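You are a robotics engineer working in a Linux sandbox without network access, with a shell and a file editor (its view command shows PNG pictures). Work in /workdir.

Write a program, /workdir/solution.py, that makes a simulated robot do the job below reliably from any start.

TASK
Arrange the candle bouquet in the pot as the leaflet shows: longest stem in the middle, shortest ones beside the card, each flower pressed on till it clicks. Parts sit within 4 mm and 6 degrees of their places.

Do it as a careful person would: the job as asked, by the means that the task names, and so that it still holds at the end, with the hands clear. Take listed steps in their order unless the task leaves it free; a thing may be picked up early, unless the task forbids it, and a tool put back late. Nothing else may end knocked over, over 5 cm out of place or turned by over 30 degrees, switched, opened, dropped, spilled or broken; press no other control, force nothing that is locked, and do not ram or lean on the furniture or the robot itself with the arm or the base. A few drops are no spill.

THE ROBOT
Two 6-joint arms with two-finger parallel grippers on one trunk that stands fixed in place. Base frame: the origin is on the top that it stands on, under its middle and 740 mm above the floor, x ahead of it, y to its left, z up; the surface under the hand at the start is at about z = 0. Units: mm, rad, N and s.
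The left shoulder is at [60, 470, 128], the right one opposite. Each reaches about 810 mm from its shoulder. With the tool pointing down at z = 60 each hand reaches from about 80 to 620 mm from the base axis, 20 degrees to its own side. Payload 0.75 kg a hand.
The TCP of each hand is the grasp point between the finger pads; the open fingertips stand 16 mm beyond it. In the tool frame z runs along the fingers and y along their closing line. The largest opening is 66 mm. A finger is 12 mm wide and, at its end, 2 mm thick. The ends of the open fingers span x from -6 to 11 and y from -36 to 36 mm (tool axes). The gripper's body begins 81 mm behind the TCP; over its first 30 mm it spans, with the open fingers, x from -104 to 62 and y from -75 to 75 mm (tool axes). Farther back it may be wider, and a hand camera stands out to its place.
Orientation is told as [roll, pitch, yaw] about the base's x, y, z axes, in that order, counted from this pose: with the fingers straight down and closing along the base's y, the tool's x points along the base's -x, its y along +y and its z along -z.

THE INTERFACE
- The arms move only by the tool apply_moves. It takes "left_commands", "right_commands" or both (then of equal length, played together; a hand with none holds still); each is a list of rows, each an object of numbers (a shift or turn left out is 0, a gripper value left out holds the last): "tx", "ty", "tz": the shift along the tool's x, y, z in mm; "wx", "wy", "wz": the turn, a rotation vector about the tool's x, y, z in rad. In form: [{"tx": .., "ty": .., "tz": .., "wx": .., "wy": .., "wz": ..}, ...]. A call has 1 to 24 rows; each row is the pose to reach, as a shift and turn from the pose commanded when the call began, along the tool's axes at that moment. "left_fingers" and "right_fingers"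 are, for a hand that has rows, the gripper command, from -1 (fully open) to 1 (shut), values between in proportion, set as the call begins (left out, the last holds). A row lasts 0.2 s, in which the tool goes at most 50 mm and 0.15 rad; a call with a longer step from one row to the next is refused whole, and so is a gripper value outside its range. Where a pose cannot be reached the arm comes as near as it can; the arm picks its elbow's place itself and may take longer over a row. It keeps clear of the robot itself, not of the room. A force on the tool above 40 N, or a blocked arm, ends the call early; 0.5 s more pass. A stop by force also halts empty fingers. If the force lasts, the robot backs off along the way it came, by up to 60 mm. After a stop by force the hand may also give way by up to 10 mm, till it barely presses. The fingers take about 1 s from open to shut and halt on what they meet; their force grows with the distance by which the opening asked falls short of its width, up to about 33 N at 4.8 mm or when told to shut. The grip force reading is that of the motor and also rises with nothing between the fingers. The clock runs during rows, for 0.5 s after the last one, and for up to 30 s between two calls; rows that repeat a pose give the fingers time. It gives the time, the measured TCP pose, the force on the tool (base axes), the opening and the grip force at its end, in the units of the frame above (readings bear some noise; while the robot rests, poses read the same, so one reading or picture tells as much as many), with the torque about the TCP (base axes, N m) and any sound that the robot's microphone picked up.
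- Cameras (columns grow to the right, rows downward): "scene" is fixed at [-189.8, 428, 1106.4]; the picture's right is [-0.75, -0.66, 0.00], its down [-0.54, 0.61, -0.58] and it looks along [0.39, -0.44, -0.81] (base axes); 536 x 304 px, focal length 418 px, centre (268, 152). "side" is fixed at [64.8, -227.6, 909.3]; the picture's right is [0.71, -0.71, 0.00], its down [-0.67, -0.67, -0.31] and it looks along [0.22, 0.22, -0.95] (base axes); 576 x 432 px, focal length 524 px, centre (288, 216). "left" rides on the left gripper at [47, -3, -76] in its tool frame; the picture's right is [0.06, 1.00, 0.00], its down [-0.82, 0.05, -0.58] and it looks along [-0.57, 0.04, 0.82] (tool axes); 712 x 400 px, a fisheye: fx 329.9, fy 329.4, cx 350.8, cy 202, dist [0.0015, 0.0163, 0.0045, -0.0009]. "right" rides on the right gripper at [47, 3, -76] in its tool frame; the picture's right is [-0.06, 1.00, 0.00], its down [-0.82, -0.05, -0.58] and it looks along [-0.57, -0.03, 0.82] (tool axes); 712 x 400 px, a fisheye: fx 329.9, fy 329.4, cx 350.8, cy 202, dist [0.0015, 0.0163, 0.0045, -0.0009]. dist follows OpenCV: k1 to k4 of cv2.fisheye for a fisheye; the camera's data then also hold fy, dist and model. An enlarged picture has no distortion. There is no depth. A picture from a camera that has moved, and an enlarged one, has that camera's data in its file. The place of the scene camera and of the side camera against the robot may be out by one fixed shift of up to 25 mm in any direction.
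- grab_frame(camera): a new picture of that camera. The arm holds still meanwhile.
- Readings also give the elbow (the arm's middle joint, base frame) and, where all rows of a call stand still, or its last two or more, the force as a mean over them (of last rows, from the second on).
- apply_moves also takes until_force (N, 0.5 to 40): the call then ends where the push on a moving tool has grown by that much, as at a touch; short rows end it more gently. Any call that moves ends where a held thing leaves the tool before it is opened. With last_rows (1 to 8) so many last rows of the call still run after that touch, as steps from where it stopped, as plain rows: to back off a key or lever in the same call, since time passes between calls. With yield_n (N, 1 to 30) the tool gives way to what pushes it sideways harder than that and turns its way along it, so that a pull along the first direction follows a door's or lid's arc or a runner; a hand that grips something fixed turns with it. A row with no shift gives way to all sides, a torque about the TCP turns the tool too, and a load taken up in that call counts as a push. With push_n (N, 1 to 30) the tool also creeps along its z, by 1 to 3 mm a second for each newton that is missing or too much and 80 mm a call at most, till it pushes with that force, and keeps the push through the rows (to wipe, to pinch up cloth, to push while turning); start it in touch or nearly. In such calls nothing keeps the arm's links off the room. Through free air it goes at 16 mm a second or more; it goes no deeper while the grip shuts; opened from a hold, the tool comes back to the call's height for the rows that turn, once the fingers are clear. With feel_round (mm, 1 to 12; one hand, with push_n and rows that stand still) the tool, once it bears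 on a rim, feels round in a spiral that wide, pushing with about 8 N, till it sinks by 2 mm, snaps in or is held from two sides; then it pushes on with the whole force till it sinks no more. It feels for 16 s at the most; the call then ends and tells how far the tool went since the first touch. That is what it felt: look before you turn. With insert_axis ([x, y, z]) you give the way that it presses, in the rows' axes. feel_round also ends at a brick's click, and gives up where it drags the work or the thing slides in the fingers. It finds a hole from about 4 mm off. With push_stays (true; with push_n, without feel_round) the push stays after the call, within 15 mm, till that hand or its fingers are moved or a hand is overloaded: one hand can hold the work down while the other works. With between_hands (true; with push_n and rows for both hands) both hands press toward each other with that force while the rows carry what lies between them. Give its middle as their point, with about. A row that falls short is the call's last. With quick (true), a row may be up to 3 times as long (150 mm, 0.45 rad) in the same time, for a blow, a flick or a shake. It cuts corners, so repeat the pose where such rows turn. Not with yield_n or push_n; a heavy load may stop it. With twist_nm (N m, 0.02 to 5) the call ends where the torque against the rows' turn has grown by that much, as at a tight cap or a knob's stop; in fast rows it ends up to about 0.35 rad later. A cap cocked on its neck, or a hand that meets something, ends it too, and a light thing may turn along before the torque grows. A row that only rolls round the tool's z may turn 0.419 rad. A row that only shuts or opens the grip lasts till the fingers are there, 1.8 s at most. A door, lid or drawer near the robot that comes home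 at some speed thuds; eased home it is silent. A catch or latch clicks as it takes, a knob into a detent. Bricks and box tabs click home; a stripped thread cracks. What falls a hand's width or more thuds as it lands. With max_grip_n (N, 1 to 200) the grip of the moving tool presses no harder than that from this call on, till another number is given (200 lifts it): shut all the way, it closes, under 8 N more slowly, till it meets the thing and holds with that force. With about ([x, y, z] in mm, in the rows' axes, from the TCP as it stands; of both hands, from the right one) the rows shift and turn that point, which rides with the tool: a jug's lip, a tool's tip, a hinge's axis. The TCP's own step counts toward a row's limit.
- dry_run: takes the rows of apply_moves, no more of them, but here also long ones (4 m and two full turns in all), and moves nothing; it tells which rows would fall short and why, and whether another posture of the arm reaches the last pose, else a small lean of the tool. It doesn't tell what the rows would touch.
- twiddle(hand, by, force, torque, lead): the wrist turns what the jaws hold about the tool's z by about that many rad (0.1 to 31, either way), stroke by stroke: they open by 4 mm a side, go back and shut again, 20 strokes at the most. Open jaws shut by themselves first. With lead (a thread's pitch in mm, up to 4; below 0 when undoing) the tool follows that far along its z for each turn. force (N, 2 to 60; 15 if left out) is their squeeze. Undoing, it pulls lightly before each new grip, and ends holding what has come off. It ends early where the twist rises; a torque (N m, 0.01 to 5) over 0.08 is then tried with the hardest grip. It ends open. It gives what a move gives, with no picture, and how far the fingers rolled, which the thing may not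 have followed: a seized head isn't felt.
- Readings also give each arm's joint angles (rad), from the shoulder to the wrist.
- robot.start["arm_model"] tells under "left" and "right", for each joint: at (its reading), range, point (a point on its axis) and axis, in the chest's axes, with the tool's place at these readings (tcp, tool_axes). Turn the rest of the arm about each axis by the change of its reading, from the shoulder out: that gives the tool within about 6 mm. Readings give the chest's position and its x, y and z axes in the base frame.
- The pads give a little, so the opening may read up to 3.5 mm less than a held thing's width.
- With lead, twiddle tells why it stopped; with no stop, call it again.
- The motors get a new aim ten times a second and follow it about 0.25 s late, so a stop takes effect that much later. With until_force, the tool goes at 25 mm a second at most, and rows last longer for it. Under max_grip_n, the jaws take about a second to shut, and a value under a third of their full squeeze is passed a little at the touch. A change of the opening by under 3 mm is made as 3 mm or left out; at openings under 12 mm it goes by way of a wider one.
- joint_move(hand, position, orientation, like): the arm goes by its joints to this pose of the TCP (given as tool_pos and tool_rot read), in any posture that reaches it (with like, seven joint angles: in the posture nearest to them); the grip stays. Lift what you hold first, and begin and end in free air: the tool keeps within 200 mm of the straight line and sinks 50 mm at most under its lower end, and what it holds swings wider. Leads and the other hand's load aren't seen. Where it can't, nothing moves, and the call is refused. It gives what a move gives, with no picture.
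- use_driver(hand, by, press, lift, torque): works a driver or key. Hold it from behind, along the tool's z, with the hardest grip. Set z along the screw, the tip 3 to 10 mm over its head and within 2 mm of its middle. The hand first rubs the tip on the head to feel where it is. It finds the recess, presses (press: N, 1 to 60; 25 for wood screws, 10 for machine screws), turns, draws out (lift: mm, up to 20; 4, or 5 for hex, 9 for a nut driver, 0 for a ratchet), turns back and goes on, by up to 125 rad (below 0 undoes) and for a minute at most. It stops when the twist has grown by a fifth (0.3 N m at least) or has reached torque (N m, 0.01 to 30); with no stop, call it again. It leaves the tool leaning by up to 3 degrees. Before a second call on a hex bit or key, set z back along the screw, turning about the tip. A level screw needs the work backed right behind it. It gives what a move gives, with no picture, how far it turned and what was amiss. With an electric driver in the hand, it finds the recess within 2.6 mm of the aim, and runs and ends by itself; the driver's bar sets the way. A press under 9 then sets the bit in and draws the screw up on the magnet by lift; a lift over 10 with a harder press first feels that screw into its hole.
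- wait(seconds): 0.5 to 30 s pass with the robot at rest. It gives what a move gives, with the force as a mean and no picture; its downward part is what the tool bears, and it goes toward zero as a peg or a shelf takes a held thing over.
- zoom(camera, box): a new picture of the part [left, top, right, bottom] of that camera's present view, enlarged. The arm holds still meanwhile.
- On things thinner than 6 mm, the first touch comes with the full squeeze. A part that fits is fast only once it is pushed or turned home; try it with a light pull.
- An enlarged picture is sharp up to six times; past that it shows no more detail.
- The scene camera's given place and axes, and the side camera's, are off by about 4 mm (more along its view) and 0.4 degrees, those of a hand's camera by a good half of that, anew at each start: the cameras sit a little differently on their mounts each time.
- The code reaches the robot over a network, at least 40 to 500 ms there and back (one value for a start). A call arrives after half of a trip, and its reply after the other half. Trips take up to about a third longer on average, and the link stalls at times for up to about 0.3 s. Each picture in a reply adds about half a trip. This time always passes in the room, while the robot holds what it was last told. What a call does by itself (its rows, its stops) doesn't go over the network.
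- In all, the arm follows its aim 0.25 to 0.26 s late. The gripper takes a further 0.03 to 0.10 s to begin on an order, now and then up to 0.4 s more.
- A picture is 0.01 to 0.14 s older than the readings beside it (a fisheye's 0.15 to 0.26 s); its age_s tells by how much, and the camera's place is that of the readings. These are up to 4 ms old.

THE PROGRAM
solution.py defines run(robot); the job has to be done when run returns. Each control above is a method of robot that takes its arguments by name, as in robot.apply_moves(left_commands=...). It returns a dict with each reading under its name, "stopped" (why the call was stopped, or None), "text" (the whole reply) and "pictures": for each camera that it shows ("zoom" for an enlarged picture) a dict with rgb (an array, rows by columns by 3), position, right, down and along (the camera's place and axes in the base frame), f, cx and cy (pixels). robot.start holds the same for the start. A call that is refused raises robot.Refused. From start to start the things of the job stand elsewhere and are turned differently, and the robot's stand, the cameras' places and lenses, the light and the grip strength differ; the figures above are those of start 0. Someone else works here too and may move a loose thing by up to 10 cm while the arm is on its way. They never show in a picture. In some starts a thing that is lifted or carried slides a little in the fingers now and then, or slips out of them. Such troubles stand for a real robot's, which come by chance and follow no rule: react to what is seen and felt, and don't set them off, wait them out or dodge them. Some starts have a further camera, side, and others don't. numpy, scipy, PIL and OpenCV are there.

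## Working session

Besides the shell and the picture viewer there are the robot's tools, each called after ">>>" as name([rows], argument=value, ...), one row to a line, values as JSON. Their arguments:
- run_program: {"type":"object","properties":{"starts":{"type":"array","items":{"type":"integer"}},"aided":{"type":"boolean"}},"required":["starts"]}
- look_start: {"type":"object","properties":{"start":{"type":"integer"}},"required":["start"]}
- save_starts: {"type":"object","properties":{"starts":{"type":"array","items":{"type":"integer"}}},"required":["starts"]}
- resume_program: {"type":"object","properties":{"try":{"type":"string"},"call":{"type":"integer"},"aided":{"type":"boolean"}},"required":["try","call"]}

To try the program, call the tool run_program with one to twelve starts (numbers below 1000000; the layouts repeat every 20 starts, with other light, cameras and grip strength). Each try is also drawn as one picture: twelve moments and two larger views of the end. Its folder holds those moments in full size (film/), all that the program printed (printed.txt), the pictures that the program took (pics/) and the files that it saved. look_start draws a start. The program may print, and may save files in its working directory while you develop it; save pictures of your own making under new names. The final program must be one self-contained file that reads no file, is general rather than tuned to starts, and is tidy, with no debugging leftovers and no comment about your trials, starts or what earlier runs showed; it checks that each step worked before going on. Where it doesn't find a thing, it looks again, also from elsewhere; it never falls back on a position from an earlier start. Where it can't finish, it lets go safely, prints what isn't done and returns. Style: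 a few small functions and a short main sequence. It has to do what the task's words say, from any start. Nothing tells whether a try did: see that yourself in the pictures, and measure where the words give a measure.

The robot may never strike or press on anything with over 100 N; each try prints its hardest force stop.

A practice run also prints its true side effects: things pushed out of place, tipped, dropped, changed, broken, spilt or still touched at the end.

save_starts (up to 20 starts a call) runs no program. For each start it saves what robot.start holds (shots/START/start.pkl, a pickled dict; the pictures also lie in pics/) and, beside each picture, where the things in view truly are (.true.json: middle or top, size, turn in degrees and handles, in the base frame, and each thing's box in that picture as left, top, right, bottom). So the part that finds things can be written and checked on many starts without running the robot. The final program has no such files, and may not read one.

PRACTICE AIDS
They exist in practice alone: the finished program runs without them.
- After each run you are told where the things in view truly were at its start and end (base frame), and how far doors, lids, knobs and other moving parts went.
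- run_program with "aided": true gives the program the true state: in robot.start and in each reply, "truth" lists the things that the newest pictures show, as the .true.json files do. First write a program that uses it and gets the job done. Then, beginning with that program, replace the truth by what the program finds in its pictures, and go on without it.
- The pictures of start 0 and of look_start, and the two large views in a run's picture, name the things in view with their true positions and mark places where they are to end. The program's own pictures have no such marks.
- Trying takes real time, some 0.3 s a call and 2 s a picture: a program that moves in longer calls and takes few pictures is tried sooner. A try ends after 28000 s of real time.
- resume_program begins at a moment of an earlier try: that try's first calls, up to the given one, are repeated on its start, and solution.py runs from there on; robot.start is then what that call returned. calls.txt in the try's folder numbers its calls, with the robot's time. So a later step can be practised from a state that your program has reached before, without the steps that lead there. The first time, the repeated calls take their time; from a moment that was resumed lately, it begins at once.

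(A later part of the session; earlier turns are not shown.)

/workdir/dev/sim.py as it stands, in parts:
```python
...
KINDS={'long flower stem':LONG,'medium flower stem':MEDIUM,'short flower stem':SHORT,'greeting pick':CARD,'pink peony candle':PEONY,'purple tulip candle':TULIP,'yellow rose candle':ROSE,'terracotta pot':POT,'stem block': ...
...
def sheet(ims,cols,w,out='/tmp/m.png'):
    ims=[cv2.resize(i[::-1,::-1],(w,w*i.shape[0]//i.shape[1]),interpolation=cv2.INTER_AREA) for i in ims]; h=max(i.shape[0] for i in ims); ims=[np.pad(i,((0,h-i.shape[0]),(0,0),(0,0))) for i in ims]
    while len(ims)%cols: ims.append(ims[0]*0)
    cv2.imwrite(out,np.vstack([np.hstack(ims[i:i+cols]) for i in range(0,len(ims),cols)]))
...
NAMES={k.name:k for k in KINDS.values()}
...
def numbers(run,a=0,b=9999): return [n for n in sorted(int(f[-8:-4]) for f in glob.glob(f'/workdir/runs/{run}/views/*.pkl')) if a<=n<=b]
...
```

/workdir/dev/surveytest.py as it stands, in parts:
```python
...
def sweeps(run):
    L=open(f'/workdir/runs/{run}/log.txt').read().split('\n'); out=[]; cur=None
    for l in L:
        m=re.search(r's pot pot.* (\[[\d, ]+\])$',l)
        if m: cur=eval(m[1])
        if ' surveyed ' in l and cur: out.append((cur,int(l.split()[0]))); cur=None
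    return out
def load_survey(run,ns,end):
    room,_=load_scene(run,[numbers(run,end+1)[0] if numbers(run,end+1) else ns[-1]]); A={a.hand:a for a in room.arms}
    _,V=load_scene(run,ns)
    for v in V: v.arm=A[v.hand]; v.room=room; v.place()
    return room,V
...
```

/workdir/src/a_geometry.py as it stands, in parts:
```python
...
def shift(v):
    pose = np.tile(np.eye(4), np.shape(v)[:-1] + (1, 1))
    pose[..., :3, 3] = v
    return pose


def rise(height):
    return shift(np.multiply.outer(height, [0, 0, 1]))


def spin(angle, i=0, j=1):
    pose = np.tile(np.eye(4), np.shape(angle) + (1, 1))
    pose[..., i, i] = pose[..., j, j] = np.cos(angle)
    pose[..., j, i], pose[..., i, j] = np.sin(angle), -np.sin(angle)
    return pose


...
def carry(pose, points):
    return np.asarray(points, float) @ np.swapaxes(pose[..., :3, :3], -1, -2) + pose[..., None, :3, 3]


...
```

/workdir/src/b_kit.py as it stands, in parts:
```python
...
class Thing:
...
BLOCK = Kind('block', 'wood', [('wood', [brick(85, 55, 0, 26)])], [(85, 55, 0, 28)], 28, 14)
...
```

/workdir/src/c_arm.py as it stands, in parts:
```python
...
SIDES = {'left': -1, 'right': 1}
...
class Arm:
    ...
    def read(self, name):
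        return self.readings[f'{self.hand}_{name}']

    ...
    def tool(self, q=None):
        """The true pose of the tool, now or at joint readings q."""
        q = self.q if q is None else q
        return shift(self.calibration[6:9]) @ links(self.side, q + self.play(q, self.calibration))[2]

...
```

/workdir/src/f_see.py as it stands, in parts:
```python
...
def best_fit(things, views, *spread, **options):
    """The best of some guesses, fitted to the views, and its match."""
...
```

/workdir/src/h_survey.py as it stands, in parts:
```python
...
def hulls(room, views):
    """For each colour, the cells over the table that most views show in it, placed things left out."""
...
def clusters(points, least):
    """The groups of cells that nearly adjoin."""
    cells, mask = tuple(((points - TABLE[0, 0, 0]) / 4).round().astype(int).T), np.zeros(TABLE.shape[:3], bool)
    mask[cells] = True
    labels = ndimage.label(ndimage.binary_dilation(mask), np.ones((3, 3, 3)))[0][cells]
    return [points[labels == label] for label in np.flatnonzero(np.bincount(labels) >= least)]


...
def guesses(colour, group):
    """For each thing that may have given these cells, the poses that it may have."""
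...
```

```bash
cd /workdir && cat > /tmp/sl.py <<'EOF'
exec(open('/workdir/dev/sim.py').read())
# true in-hand shift of each load between its first and later views
for run in sorted(glob.glob('/workdir/runs/017_*')+glob.glob('/workdir/runs/02[023]_*')):
    r=run.split('/')[-1]; out=[]; cur=None
    for n in numbers(r):
        d=pickle.load(open(f'{run}/views/{n:04d}.pkl','rb')); S=d['state']
        held=[(h,A) for h,A in S['arms'].items() if A['load']]
        if not held: cur=None; continue
        h,A=held[0]; k=NAMES[A['load'][0]]
        arm=Arm.__new__(Arm); arm.side=SIDES[h]; arm.calibration=A['cal']; T=arm.tool(A['q'])
        c=(T@A['load'][1]@rise(k.length/2))[:3,3]
        L=[t for t in d['truth'] or [] if KINDS.get(t['name']) is k]
        if not L: continue
        t=min(L,key=lambda t:norm(t['centre']-c))
        if norm(t['centre']-c)>30: continue
        loc=carry(inv(T),[t['centre']])[0]
        if cur is None: cur=[k.name[:2],loc,0,0]; out.append(cur)
        cur[2]=max(cur[2],norm(loc-cur[1])); 
        if (T@A['load'][1])[2,2]>.99: cur[3]=max(cur[3],t['tilt'])
    print(r,' '.join('%s:%.0f/%d'%(o[0],o[2],o[3]) for o in out))
EOF
python3 /tmp/sl.py; grep -l "left the tool" runs/*/log.txt
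```

```text
017_start0 lo:4/2 me:9/1 me:9/1 sh:4/1 sh:10/2 pe:10/4 tu:10/1 tu:11/2 ro:10/7 ro:10/6 ro:10/1 gr:1/1
017_start10 lo:2/1 me:2/2 me:3/2 sh:1/1 sh:3/2 pe:2/4 tu:4/1 tu:1/3 ro:2/1 ro:1/1 gr:1/5
017_start3 lo:4/1 me:1/1 me:3/1 sh:3/1 sh:2/3 pe:5/1 tu:0/0 tu:3/1 tu:7/1 ro:3/1 ro:9/117 ro:4/1 gr:5/2
017_start5 lo:13/2 me:3/1 me:10/1 sh:7/5 sh:11/1 pe:6/4 tu:0/0 tu:9/107
020_start11 lo:4/1 me:9/1 me:7/3 gr:2/3 sh:5/14 sh:3/4 pe:2/1 tu:3/1 tu:7/2 ro:9/1 ro:7/0
020_start15 lo:6/2 me:3/1 me:4/1 gr:3/3 sh:3/5 sh:6/3 pe:6/1 tu:3/1 tu:6/1 ro:4/1 ro:4/1
020_start18 lo:1/2 me:9/1 me:3/1 sh:0/1 sh:6/1 sh:9/2 pe:5/1 tu:7/3 tu:10/1 ro:3/1 ro:3/1 gr:0/1
020_start4 lo:6/2 me:5/3 me:10/4 sh:3/3 sh:1/1 pe:2/0 tu:8/2 tu:4/0 ro:6/1 ro:5/1 gr:0/1
022_start22 lo:4/2 me:4/1 me:6/1 sh:3/3 sh:8/1 pe:2/1 tu:4/3 tu:7/2 ro:2/1 ro:3/1 gr:2/2
022_start24 lo:5/2 me:2/1 me:12/11 sh:1/4 sh:11/1 pe:2/1 tu:10/1 tu:5/1 ro:9/0 ro:8/1 gr:0/0 gr:9/1
022_start27 lo:5/2 me:7/1 me:9/1 sh:3/3 sh:10/4 pe:7/1 tu:4/1 tu:11/2 ro:4/2 ro:2/1 gr:10/4
022_start35 lo:4/2 me:7/2 me:4/10 gr:2/1 sh:4/1 sh:5/3 pe:3/1 tu:6/1 tu:6/1 ro:6/1 ro:1/1
022_start38 lo:1/2 me:9/1 me:10/1 sh:0/1 sh:9/1 sh:9/2 pe:4/1 tu:9/1 tu:7/2 ro:1/1 ro:6/1 gr:0/1 gr:8/2
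023_start26 lo:9/2 me:4/1 me:3/0 sh:9/2 sh:8/2 pe:3/1 tu:0/0 tu:6/1 tu:7/2 ro:4/1 ro:6/1 gr:8/2
023_start28 lo:2/2 me:2/1 me:1/1 sh:3/1 sh:1/3 pe:2/0 tu:2/2 tu:4/1 ro:3/1 ro:2/1 gr:3/1
023_start31 lo:11/2 me:10/1 me:6/2 sh:8/4 sh:4/1 pe:6/1 tu:8/1 tu:8/0 ro:9/1 ro:5/1 gr:9/1
023_start33 lo:1/2 me:2/1 me:1/1 sh:1/1 sh:4/8 pe:5/0 tu:1/0 tu:7/2 ro:1/1 ro:5/1 gr:1/2
023_start39 lo:2/2 me:2/1 me:3/1 sh:2/2 sh:5/2 pe:2/1 tu:3/1 tu:4/2 ro:1/1 ro:3/1 gr:6/1
023_start55 lo:9/1 me:3/1 me:8/1 sh:4/1 sh:5/4 pe:3/0 tu:3/1 tu:8/2 ro:10/0 ro:4/1 gr:5/1
runs/024_start56/log.txt
```

```bash
cd /workdir && cat dev/surveytest.py; grep -E "parts|surveyed" runs/024_start57/log.txt | sed -E 's/\([^)]*\)//g; s/ +/ /g' | cut -c1-60 | head -3; grep -E " parts" runs/024_start57/log.txt | grep -oE "^ *[0-9]+|peony\[[^]]*\]" | tr '\n' ' '; echo; grep -E "surveyed" runs/024_start57/log.txt | grep -oE "far.*left [0-9]+" | tr '\n' ' '; echo;  grep -E " parts" runs/024_start49/log.txt | grep -oE "^ *[0-9]+|block\[[^]]*\]\([^)]*\)|MISSING.*" | tr '\n' ' '; grep -c "MISSING \['block" runs/0[12]*/log.txt | grep -v ":0"
```

```text
exec(open('/workdir/dev/sim.py').read())
import re
def sweeps(run):
    L=open(f'/workdir/runs/{run}/log.txt').read().split('\n'); out=[]; cur=None
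    for l in L:
        m=re.search(r's pot pot.* (\[[\d, ]+\])$',l)
        if m: cur=eval(m[1])
        if ' surveyed ' in l and cur: out.append((cur,int(l.split()[0]))); cur=None
    return out
def load_survey(run,ns,end):
    room,_=load_scene(run,[numbers(run,end+1)[0] if numbers(run,end+1) else ns[-1]]); A={a.hand:a for a in room.arms}
    _,V=load_scene(run,ns)
    for v in V: v.arm=A[v.hand]; v.room=room; v.place()
    return room,V
if __name__=='__main__':
  for run in sys.argv[1:]:
    S=sweeps(run)
    for ns,end in S[:5]:
        room,V=load_survey(run,ns,end); T=[]
        for v in V: T+=[t for t in v.truth or [] if t['name'] in KINDS and not any(o['name']==t['name'] and norm(np.subtract(o['centre'],t['centre']))<5 for o in T)]
        miss=find_parts(room,V); out=[]
        for t in room.loose:
            c=(t.pose@rise(t.kind.length/2))[:3,3]; e=min([norm(c-o['centre']) for o in T if KINDS[o['name']] is t.kind]+[99])
            m=best_fit([t],V,[5,4,.04,.1],t.kind.centre,shake=1,reaches=(6,5))[1]; out.append('%s%.0f/%.0f'%(t.kind.name[0],e,m*100))
        print(run,ns[0],len(V),*out,'MISS' if miss else '',*[k.name for k in miss],flush=True)
 83 87s parts block[367.7 189.6 13.0 y-174 t0.5] rose[299.5 
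 118 133s surveyed pot[335.8 22.5 75.0 y-71 t0.0] far 519 le
 270 336s parts block[369.0 189.2 13.5 y-174 t0.7] rose[267.
  83 peony[486.9 -38.5 17.1 y-72 t89.6]  270 peony[448.6 314.3 14.5 y2 t0.7]  670 peony[449.4 315.9 13.8 y1 t0.7]  724 peony[487.3 -39.8 17.8 y-143 t90.5]  802 peony[450.6 317.3 11.4 y-0 t0.8]  856 peony[468.8 -122.2 16.0 y142 t90.6]  900 peony[467.8 -120.0 17.3 y-144 t89.1] 1075 1527 1579 1629 1674 1724 1775 
far 519 left 311 far 519 left 311 far 519 left 311 far 522 left 311 far 522 left 311 far 522 left 311 far 522 left 311 far 522 left 311 far 522 left 311 far 522 left 311 far 522 left 311 far 522 left 311 far 522 left 311 far 522 left 311 
  82 block[360.6 255.0 13.6 y-168 t1.4](360 254 14 y-77 t0) MISSING []  173 block[365.3 252.6 13.5 y-168 t3.0](360 254 14 y-77 t0) MISSING []  279 MISSING ['block']  318 MISSING ['block', 'greeting pick']  600 block[365.3 258.1 13.6 y-168 t2.4](361 258 14 y-78 t0) MISSING []  840 block[364.3 259.3 13.3 y-169 t2.0](360 259 14 y-79 t0) MISSING [] 1199 block[364.4 259.3 14.1 y-169 t2.7](360 259 14 y-79 t0) MISSING [] 1336 block[362.1 257.8 15.4 y-164 t5.3](360 259 14 y-79 t0) MISSING [] 1404 MISSING ['block'] 1440 MISSING ['block', 'greeting pick'] 1569 MISSING ['block'] 1603 MISSING ['block'] 1680 MISSING ['block'] 1714 MISSING ['block'] 1795 MISSING ['block'] 1834 MISSING ['block'] runs/024_start49/log.txt:10
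```

```bash
cd /workdir && cat > /tmp/b.py <<'EOF'
exec(open('/workdir/dev/surveytest.py').read().split("if __name__")[0])
run='024_start49'; S=sweeps(run); print([(s[0][0],len(s[0]),s[1]) for s in S])
ns,end=[s for s in S if 240<s[0][0]<280][0]
room,V=load_survey(run,ns,end); H=hulls(room,V)
print({k:[len(g) for g in clusters(p,15)] for k,p in H.items()})
for g in clusters(H['wood'],15):
    for T in guesses('wood',g): print(g.mean(0),best_fit(T,V,[5,4,.04,.1],14,shake=1,reaches=(12,8,6,5))[1])
sheet([v.rgb[...,::-1] for v in V],3,530)
run='024_start57'; S=sweeps(run); ns,end=S[1]
room,V=load_survey(run,ns,end); H=hulls(room,V)
for g in clusters(H['pink'],15):
    for T in guesses('pink',g):
        t,m=best_fit(T,V,[5,4,.04,.1],17,shake=1,reaches=(12,8,6,5)); print(len(g),np.ptp(g,axis=0),g.mean(0),t.middle,m)
EOF
python3 /tmp/b.py
```

```text
[(96, 12, 207), (247, 11, 318), (564, 12, 600), (805, 12, 840), (1164, 12, 1199), (1304, 11, 1336), (1372, 11, 1440), (1536, 11, 1603), (1646, 11, 1714), (1759, 12, 1834)]
{'leaf': [106, 104, 81, 125], 'pink': [58, 219, 1545, 974, 55], 'purple': [21, 763, 841, 134, 87], 'yellow': [804, 809, 15, 936, 17, 91, 37, 221, 184, 38], 'wood': [20828, 144, 94, 107], 'white': [45, 67, 26, 89, 167, 42, 643, 78, 20, 61, 566, 1075, 931, 39, 4375, 250, 34, 917, 65, 345, 24, 382]}
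[364.8 230.6  34.8] 0.20877232295794995
708 [64. 84. 48.] [448.4 314.2  14. ] [448.9 314.6  11.8] 0.5150339752930874
708 [64. 84. 48.] [448.4 314.2  14. ] [442.5 344.9  14.2] 0.1393792806286167
1425 [68. 48. 56.] [483.8 -42.7  22.3] [488.4 -39.1  18.5] 0.44000291568775957
```

View /tmp/m.png

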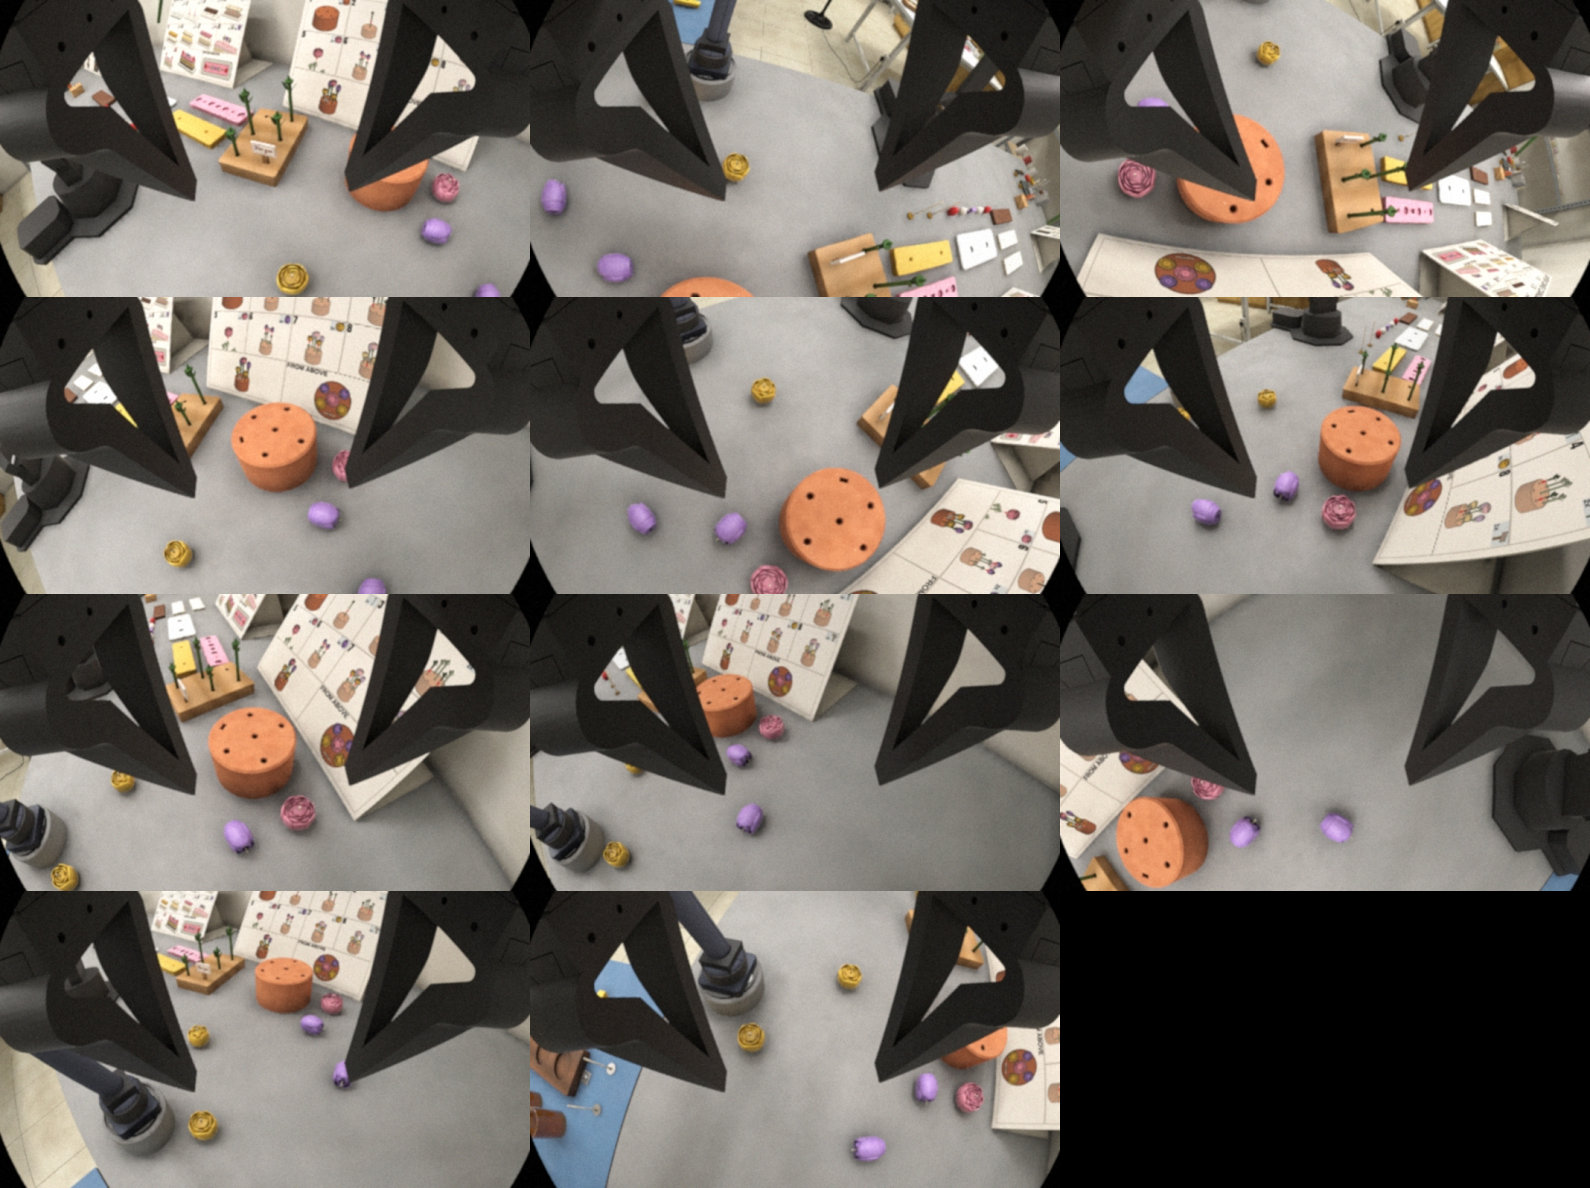

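```bash
cd /workdir && cat > /tmp/b.py <<'EOF'
exec(open('/workdir/dev/surveytest.py').read().split("if __name__")[0])
for run in ['024_start49','024_start52','024_start41','023_start31']:
  for ns,end in sweeps(run)[:9 if '49' in run else 3]:
    room,V=load_survey(run,ns,end); room.loose=[]; H=hulls(room,V); T=[t for v in V for t in v.truth if t['name']=='stem block']
    for g in clusters(H['wood'],3000):
        out=[]
        for top in (200,20,8):
            h=g[g[:,2]<top]; level=np.linalg.eigh(np.cov(h.T[:2]))[1][:,-1]; P=shift([*h.mean(0)[:2],0])@spin(np.arctan2(level[1],level[0]))
            t,m=best_fit([Thing(BLOCK,P)],V,[5,4,.04,.1],14,shake=1,reaches=(12,8,6,5)); out.append('e0 %2.0f e %2.0f m%.2f'%(norm(P[:2,3]-T[-1]['centre'][:2]),norm(t.middle-T[-1]['centre']),m))
            if top==8:
                t,m=best_fit([Thing(BLOCK,P)],V,[15,1,.005,.2],14,shake=1,reaches=(30,20,12,8,6,5)); out.append('wide e %2.0f m%.2f'%(norm(t.middle-T[-1]['centre']),m))
        print(run,ns[0],*out,sep=' | ')
EOF
python3 /tmp/b.py
```

```text
024_start49 | 96 | e0  9 e  4 m0.80 | e0  9 e  4 m0.81 | e0 11 e  4 m0.80 | wide e  4 m0.79
024_start49 | 247 | e0 24 e 16 m0.24 | e0  9 e  4 m0.69 | e0 13 e  4 m0.69 | wide e  5 m0.68
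024_start49 | 564 | e0 11 e  4 m0.83 | e0  8 e  4 m0.83 | e0 10 e  4 m0.83 | wide e  4 m0.82
024_start49 | 805 | e0  9 e  4 m0.88 | e0 12 e  4 m0.88 | e0 15 e  4 m0.87 | wide e  4 m0.87
024_start49 | 1164 | e0  8 e  4 m0.79 | e0  8 e  4 m0.78 | e0 10 e  4 m0.78 | wide e  4 m0.77
024_start49 | 1304 | e0 19 e  3 m0.45 | e0  9 e  6 m0.58 | e0 15 e  6 m0.58 | wide e  6 m0.57
024_start49 | 1372 | e0 24 e 21 m0.12 | e0 13 e  6 m0.78 | e0 17 e  6 m0.78 | wide e  6 m0.74
024_start49 | 1536 | e0 22 e 15 m0.14 | e0  9 e  6 m0.59 | e0 13 e  7 m0.59 | wide e  7 m0.58
024_start49 | 1646 | e0 20 e 13 m0.17 | e0 10 e  7 m0.62 | e0 14 e  7 m0.62 | wide e  6 m0.59
024_start52 | 127 | e0 12 e  4 m0.83 | e0  4 e  3 m0.82 | e0  2 e  3 m0.81 | wide e  3 m0.84
024_start52 | 361 | e0 11 e  3 m0.77 | e0  3 e  3 m0.78 | e0  5 e  3 m0.78 | wide e  3 m0.76
024_start52 | 487 | e0 10 e  2 m0.75 | e0  3 e  2 m0.77 | e0  7 e  3 m0.76 | wide e  3 m0.73
024_start41 | 5 | e0 10 e  3 m0.79 | e0  3 e  3 m0.80 | e0  1 e  3 m0.80 | wide e  3 m0.79
024_start41 | 154 | e0 12 e  5 m0.78 | e0  4 e  5 m0.77 | e0  7 e  5 m0.77 | wide e  5 m0.76
024_start41 | 204 | e0 15 e  5 m0.80 | e0  5 e  5 m0.81 | e0  8 e  5 m0.80 | wide e  5 m0.79
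023_start31 | 5 | e0  2 e  7 m0.75 | e0  9 e  7 m0.74 | e0 11 e  7 m0.74 | wide e  7 m0.73
023_start31 | 515 | e0  5 e  8 m0.81 | e0 13 e  8 m0.81 | e0 16 e  8 m0.81 | wide e  8 m0.81
023_start31 | 1030 | e0  5 e  8 m0.77 | e0  6 e  8 m0.79 | e0  6 e  8 m0.79 | wide e  8 m0.77
```

```bash
cd /workdir && ls && wc -l src/*.py dev/*.py && cat mk.sh && cat lg
```

```text
dev
lg
log.txt
mk.sh
old
pics
runs
shots
solution.py
src
start0
    93 src/a_geometry.py
   119 src/b_kit.py
   123 src/c_arm.py
    97 src/d_move.py
   227 src/e_plan.py
   247 src/f_see.py
    91 src/g_pot.py
   179 src/h_survey.py
   309 src/i_work.py
    89 dev/base.py
    53 dev/cardtest.py
    14 dev/drop.py
    50 dev/dry.py
    16 dev/dyn.py
    12 dev/dyn2.py
    16 dev/kin1.py
    53 dev/kin2.py
    32 dev/kin3.py
   103 dev/lib.py
    16 dev/mont.py
    24 dev/pot1.py
    85 dev/pot2.py
    35 dev/prof.py
    95 dev/rec.py
    87 dev/sim.py
    25 dev/surveytest.py
    24 dev/t1.py
    26 dev/t2.py
    15 dev/t3.py
    11 dev/t4.py
     8 dev/ts.py
     8 dev/tul.py
  2382 total
#!/bin/bash
cd /workdir; cat src/*.py $@ > solution.py
#!/bin/bash
# lg run [from to] : without a range, the main events only
f=/workdir/runs/$1/log.txt
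if [ -z "$2" ]; then grep -E "PLAN|CHECK|TROUBLE|#|END|Trace|Error|MISSING \['" $f | sed -E "s/parts .* MISSING/MISSING/; s/\['(run', ')+/['/; s/ cpu [0-9]+//; s/^ +//; s/ +[0-9]+s / /; s/ +/ /g" | cut -c1-130
else awk -v a=$2 -v b=$3 '$1>=a && $1<=b' $f | grep -v "find_again .* pot" | sed -E "s/^ +//; s/ +[0-9]+s / /; s/ +/ /g; s/(fit|best) //" | cut -c1-170; fi
```

```bash
cd /workdir && cat src/a_geometry.py src/b_kit.py src/c_arm.py
```

```text
"""Arrange the candle bouquet in the pot, in the order of the leaflet.

Both arms are calibrated on the pot and the parts are found with the hand cameras.
Each part is then carried over its place, lined up in pictures from two sides, set
in, and looked at again. Lengths are in mm; a pose is a 4 x 4 matrix.
"""
from contextlib import suppress
from copy import copy
from dataclasses import dataclass, replace
from itertools import product

import cv2
import numpy as np
from numpy.linalg import inv, norm
from scipy import ndimage
from scipy.optimize import least_squares
from scipy.sparse.csgraph import dijkstra
from scipy.spatial.distance import cdist
from scipy.spatial.transform import Rotation

RANDOM = np.random.default_rng(0)


class Trouble(Exception):
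    """A step did not work."""


class NoWay(Trouble):
    """An arm cannot get to where it should."""


class Refusal(Trouble):
    """The robot did not make a move."""


# ---------------------------------------------------------------- geometry

def unit(v):
    return v / (norm(v, axis=-1, keepdims=True) + 1e-12)


def shift(v):
    pose = np.tile(np.eye(4), np.shape(v)[:-1] + (1, 1))
    pose[..., :3, 3] = v
    return pose


def rise(height):
    return shift(np.multiply.outer(height, [0, 0, 1]))


def spin(angle, i=0, j=1):
    pose = np.tile(np.eye(4), np.shape(angle) + (1, 1))
    pose[..., i, i] = pose[..., j, j] = np.cos(angle)
    pose[..., j, i], pose[..., i, j] = np.sin(angle), -np.sin(angle)
    return pose


def pitch(angle):
    return spin(angle, 2, 0)


def twist(v):
    """The pose with this shift and rotation vector."""
    pose = shift(v[:3])
    pose[:3, :3] = cv2.Rodrigues(np.array(v[3:], float))[0]
    return pose


def untwist(pose):
    return np.concatenate([pose[..., :3, 3], Rotation.from_matrix(pose[..., :3, :3]).as_rotvec()], -1)


def carry(pose, points):
    return np.asarray(points, float) @ np.swapaxes(pose[..., :3, :3], -1, -2) + pose[..., None, :3, 3]


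def pointing(origin, axis):
    """The pose at origin with its z along axis and its y level."""
    lean = np.arctan2(norm(axis[:2]), axis[2])
    return shift(origin) @ spin(np.arctan2(axis[1], axis[0])) @ pitch(lean)


def nearest_turn(pose, other):
    """pose, turned about its z to be as like other as it can."""
    m = inv(pose) @ other
    return pose @ spin(np.arctan2(m[1, 0] - m[0, 1], m[0, 0] + m[1, 1]))


def grid(*axes):
    return np.stack(np.meshgrid(*axes, indexing='ij'), -1)


# ---------------------------------------------------------------- the kit

@dataclass(eq=False)
class Kind:
    """A sort of thing. Its origin is at its foot (the pot's: on its top), z along its axis."""
    name: str
    colour: str
    shapes: list                # (colour, convex pieces whose joint outline shows in it)
    solids: list                # (radius, z0, z1) or (half x, half y, z0, z1)
    length: float = 0
    centre: float = 0           # the height of its bulk
    turns: np.ndarray = None    # the turns about z that leave it as it is
    grasps: list = None
    ragged: tuple = (0, 0)      # the heights between which leaves or petals blur its outline


@dataclass(eq=False)
class Grasp:
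    tool: np.ndarray            # in the thing's axes
    width: float
    cost: float


@dataclass(eq=False)
class Thing:
    kind: Kind
    pose: np.ndarray

    @property
    def middle(self):
        return (self.pose @ rise(self.kind.centre))[:3, 3]


def lathe(*profile):
    """Points of a solid of revolution, from (radius, height) pairs."""
    a = np.linspace(0, 2 * np.pi, 36, endpoint=False)
    return np.vstack([np.c_[r * np.cos(a), r * np.sin(a), 0 * a + z] for r, z in profile])


def brick(x, y, *heights):
    return grid([-x, x], [-y, y], heights).reshape(-1, 3)


def pinches(at, tilts, depth, width, cost=0):
    """Grasps along y of the pose at, leaning by tilts (degrees) from pointing down its z."""
    return [Grasp(at @ pitch(np.pi - np.radians(tilt)) @ spin(roll) @ shift([-3.7, 0, -depth]), width,
                  cost + abs(tilt - 25) / 30) for tilt, roll in product(tilts, (0, np.pi))]


TURNS = spin(np.radians(np.arange(0, 360, 10)))


def stem(name, top):
    pieces = [lathe((2.2, 0), (3.5, 1.3), (3.5, 10), (3.5, 20), (3.5, top - 18)),
              lathe((3.5, top - 18), (8, top - 11), (8, top - 9)), lathe((2.5, top - 9), (2.5, top - 1.5), (1.6, top))]
    solids = [(3.5, 0, top), (8, top - 25, top - 9), (12, top - 19, top - 12)]
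    grasps = []
    for z in range(37, top - 35, 4 if top < 100 else 12):
        grasps += pinches(rise(z), (45, 55, 65, 75, 90), 7, 7, z / 100) + pinches(rise(z), (70, 90), 12.5, 7, 1.5)
    return Kind(name, 'green', [('green', pieces)], solids, top, top / 2, TURNS, grasps, (top - 33, top - 11.5))


def flower(name, colour, top, waist, *profile):
    radius = max(r for r, _ in profile)
    solids = [(radius, 6, profile[-1][1]), (radius - 6, 0, top)]
    grasps = pinches(rise(waist), range(0, 141, 10), 6, 2 * radius)
    return Kind(name, colour, [(colour, [lathe(*profile)])], solids, top, .44 * top, TURNS, grasps, (profile[1][1] + .3, top))


def greeting_pick():
    edges = rise(52) @ spin(np.pi / 2)
    grasps = pinches(edges, (20, 25, 30, 40, 50, 60, 75, 90), 10, 42) + pinches(edges, (60, 75, 90), 14, 42, 1)
    grasps += pinches(rise(54), range(0, 81, 20), 7, 4)
    shapes = [('white', [brick(21, 2, 39, 64)]), ('stick', [np.r_[brick(4, 1, 0), brick(5, 2, 1, 39)]])]
    return Kind('greeting pick', 'white', shapes, [(21, 2, 39, 64), (5, 2, 0, 39)], 64, 52, TURNS[::18], grasps)


def hole(x, y):
    return 'hole', [lathe((3.78, -1.83)) + [x, y, 0], lathe((5.4, 0)) + [x, y, 0]]


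def slot(x, y):
    return 'hole', [brick(5.3, 2.3, -1.3) + [x, y, 0], brick(6.6, 3.6, 0) + [x, y, 0]]


LONG, MEDIUM, SHORT = stem('long stem', 160), stem('medium stem', 122), stem('short stem', 84)
PEONY = flower('peony', 'pink', 39, 19, (11.2, 0), (22.2, 8.8), (23.1, 14), (23.3, 20), (22.1, 26), (20.3, 30))
TULIP = flower('tulip', 'purple', 45, 18, (10.2, 0), (15.9, 10.1), (16.6, 17), (16.5, 24), (15.4, 31), (12.2, 38))
ROSE = flower('rose', 'yellow', 37, 17, (10.6, 0), (18.2, 9.5), (19, 15), (19.1, 21), (18, 27), (17.5, 29.3))
FLOWERS, CARD = (PEONY, TULIP, ROSE), greeting_pick()
HOLES = [(LONG, PEONY, 0, 4), (MEDIUM, TULIP, 34, 32), (MEDIUM, TULIP, -34, 32),
         (SHORT, ROSE, 38, -20), (SHORT, ROSE, -38, -20)]
SLOT, DEPTH, SHORT_BY, PEG, POT_TOP = (0, -46), 30, 8, 9, 75
POT_BODY = Kind('pot', 'clay', [('clay', [lathe((61.9, -72.6), (62, -3.3), (58.7, 0))])], [(62, -POT_TOP, 0)])
POT = Kind('pot', 'clay', POT_BODY.shapes + [slot(*SLOT)] + [hole(x, y) for *_, x, y in HOLES], POT_BODY.solids)
BLOCK = Kind('block', 'wood', [('wood', [brick(85, 55, 0, 26)])], [(85, 55, 0, 28)], 28, 14)
# The parts in the leaflet's order, each with its place in the pot's axes.
PLACES = [Thing(stem, shift([x, y, -DEPTH])) for stem, _, x, y in HOLES]
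PLACES += [Thing(flower, shift([x, y, stem.length - DEPTH - PEG])) for stem, flower, x, y in HOLES]
PLACES += [Thing(CARD, shift([*SLOT, -DEPTH]))]
STEM_UNDER, TALL = dict(zip(PLACES[5:10], PLACES)), PLACES[5:8]
# The pot is turned by these stems, gripped low. It then turns about a point TRAIL behind its middle.
HANDLES, LOW_GRASPS, TRAIL = PLACES[1:3], pinches(rise(46), (45, 55, 65, 75), 7, 7), 66
KIT = [BLOCK] + [place.kind for place in PLACES]


def distance(thing, points):
    """How far the points are from the thing's surface."""
    back = inv(thing.pose).astype(np.float32)
    x, y, z = (back[:3, :3] @ points.reshape(-1, 3).T.astype(np.float32) + back[:3, 3:])
    radial, result = np.sqrt(x * x + y * y), np.inf
    for *half, z0, z1 in thing.kind.solids:
        side = radial - half[0] if len(half) == 1 else np.maximum(abs(x) - half[0], abs(y) - half[1])
        end = np.maximum(z0 - z, z - z1)
        corner = np.sqrt(side * side + end * end)
        result = np.minimum(result, np.where((side > 0) & (end > 0), corner, np.maximum(side, end)))
    return result.reshape(points.shape[:-1])


# ---------------------------------------------------------------- an arm

SIDES = {'left': -1, 'right': 1}
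LOWEST = np.array([-3.0, -1.75, 0.5, -2.95, -1.75, -2.95])     # a straighter elbow may flip over
HIGHEST = np.array([3.0, 1.17, 3.0, 2.95, 2.1, 2.95])
SAG = np.array([0, 16, 6, 0, 2, 0]) / 1e3               # how far the joints rest beyond their command
FRICTION = np.array([3, 13, 5, 3.5, 3.5, 3.5]) / 1e3    # how far they trail it
# The spread of what calibration finds: joint zeros, base, wrist give, camera place and turn.
SPREAD = np.r_[np.radians([1, 1, 1, 3, 3, 3]), 6, 6, 6, np.radians([.4, .4]), 2, 2, 2, np.radians([.3] * 3)]
DOWNWARD = np.diag([-1., 1, -1])
REST = np.array([.35, -.3, 1.5, 0, 1.8, -1.2])         # out of the way, with the table in view
OPEN, SPARE = 66, 16                                    # the widest opening; by how much it exceeds a part


def links(side, q):
    """The poses of the elbow, the wrist and the tool at joint angles q."""
    q = np.moveaxis(q, -1, 0)
    elbow = shift([60, -470 * side, 128]) @ spin(side * q[0]) @ pitch(q[1]) @ shift([60, 0, 300]) @ pitch(q[2])
    wrist = elbow @ rise(300) @ spin(side * q[3])
    return elbow, wrist, wrist @ pitch(q[4]) @ spin(side * q[5]) @ rise(199.8)


def joints(side, tool, near):
    """The joint angles for a tool pose, with the wrist turned over if that is nearer to near."""
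    x, y, z = np.moveaxis(tool[..., :3, 3] - 199.8 * tool[..., :3, 2] - [60, -470 * side, 128], -1, 0)
    upper, crook, heading = np.hypot(60, 300), np.arctan2(60, 300), np.arctan2(y, x)
    bend = np.arccos(np.clip((x * x + y * y + z * z - upper ** 2 - 300 ** 2) / (600 * upper), -1, 1))
    lift = np.arctan2(np.hypot(x, y), z) - np.arctan2(300 * np.sin(bend), upper + 300 * np.cos(bend))
    m = pitch(-lift - bend) @ spin(-heading) @ tool
    q = np.stack([side * heading, lift - crook, bend + crook, side * np.arctan2(m[..., 1, 2], m[..., 0, 2]),
                  np.arccos(np.clip(m[..., 2, 2], -1, 1)), side * np.arctan2(m[..., 2, 1], -m[..., 2, 0])], -1)
    over = q * [1, 1, 1, 1, -1, 1] - np.pi * np.sign(q) * [0, 0, 0, 1, 0, 1]
    here, there = (norm(v - near, axis=-1) + 9 * (slack(v) < 0) for v in (q, over))
    return np.where((there < here)[..., None], over, q)


def slack(q):
    """How far the joints are from their limits."""
    return np.minimum(q - LOWEST, HIGHEST - q).min(-1)


def hand_balls(gap):
    """Balls (x, y, z, radius) that fill the hand, in the tool's axes."""
    balls = [(-1.5, y, -86, 23) for y in range(-57, 58, 19)]
    balls += [(-80, 0, -111, 37), (-45, 0, -108, 24), (47, 0, -81, 16), (28, 0, -81, 14),
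              (-9, 0, -125, 38), (-9, 0, -160, 38), (0, 0, -200, 44)]
    for z in (15.3, 10, 4, -3, -11, -21, -33, -46, -60):
        radius = min(1 + .2 * (16.5 - z), 14)
        x0, x1 = np.interp(z, [-72, -47, 16.5], [-22, -29, -1.2]), np.interp(z, [-72, -48, -33, 16.5], [22, 29, 19.5, 8.7])
        balls += [(x, s * (gap / 2 + radius), z, radius) for x in np.linspace(x0 + .8 * radius, x1 - .8 * radius, 3)
                  for s in (-1, 1)]
    return np.array(balls)


def lens(picture):
    pose = shift(picture['position'])
    pose[:3, :3] = np.c_[picture['right'], picture['down'], picture['along']]
    return pose


class Arm:
    def __init__(self, robot, hand, readings):
        self.robot, self.hand, self.side, self.readings = robot, hand, SIDES[hand], readings
        self.camera = robot.start['pictures'][hand]
        self.mount = inv(self.reading()) @ lens(self.camera)
        self.calibration, self.bias = np.zeros(len(SPREAD)), np.zeros(6)
        self.command, self.opening = self.q - SAG, OPEN
        self.load = None        # the thing held, with its pose in the tool's axes
        self.width = 0          # of what the fingers hold
        self.white = None       # the camera's colour cast

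    def read(self, name):
        return self.readings[f'{self.hand}_{name}']

    def reading(self):
        pose = shift(self.read('tool_pos'))
        pose[:3, :3] = Rotation.from_euler('xyz', self.read('tool_rot')).as_matrix() @ DOWNWARD
        return pose

    @property
    def q(self):
        return joints(self.side, self.reading(), np.delete(self.read('joint angles'), 2))

    def play(self, q, calibration):
        """By how much the joints truly stand beyond their readings q."""
        _, wrist, tool = links(self.side, q)
        torque = np.cross(.095 * tool[..., :3, 2] - .008 * tool[..., :3, 0], [0, 0, -8.8])
        play = np.zeros(q.shape) + calibration[:6]
        play[..., 3] += (.0105 + calibration[9]) * (torque * wrist[..., :3, 2]).sum(-1) * self.side
        play[..., 4] += (.0105 + calibration[10]) * (torque * wrist[..., :3, 1]).sum(-1)
        return play

    def tool(self, q=None):
        """The true pose of the tool, now or at joint readings q."""
        q = self.q if q is None else q
        return shift(self.calibration[6:9]) @ links(self.side, q + self.play(q, self.calibration))[2]

    def eye(self, q):
        """The true pose of the camera at joint readings q."""
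        return self.tool(q) @ shift(self.calibration[11:14]) @ self.mount @ twist(np.r_[0, 0, 0, self.calibration[14:]])

    def solve(self, tool, near=None):
        """The joint readings at which the tool truly has this pose."""
        q = joints(self.side, shift(-self.calibration[6:9]) @ tool, self.command if near is None else near)
        return q - self.play(q - self.calibration[:6], self.calibration)

    def balls(self, q, gap, load=None):
        """Centres and radii of balls that fill the forearm, the hand and its load."""
        balls = hand_balls(gap)
        for *half, z0, z1 in load.kind.solids if load else ():
            radius = max(half)
            ends = min(z0 + radius, (z0 + z1) / 2), max(z1 - radius, (z0 + z1) / 2)
            centres = (load.pose @ rise(np.linspace(*ends, int((ends[1] - ends[0]) / 12) + 1)))[:, :3, 3]
            balls = np.r_[balls, np.c_[centres, [radius] * len(centres)]]
        elbow, _, tool = shift(self.calibration[6:9]) @ np.array(links(self.side, q + self.play(q, self.calibration)))
        forearm = carry(elbow, np.outer(range(0, 300, 50), [0, 0, 1]))
        return np.concatenate([forearm, carry(tool, balls[:, :3])], -2), np.r_[[42] * 6, balls[:, 3]]

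    def body(self):
        """The balls (x, y, z, radius) that fill the forearm and the hand now."""
        centres, radii = self.balls(self.q[None], self.read('finger_gap'))
        return np.c_[centres[0], radii]
```

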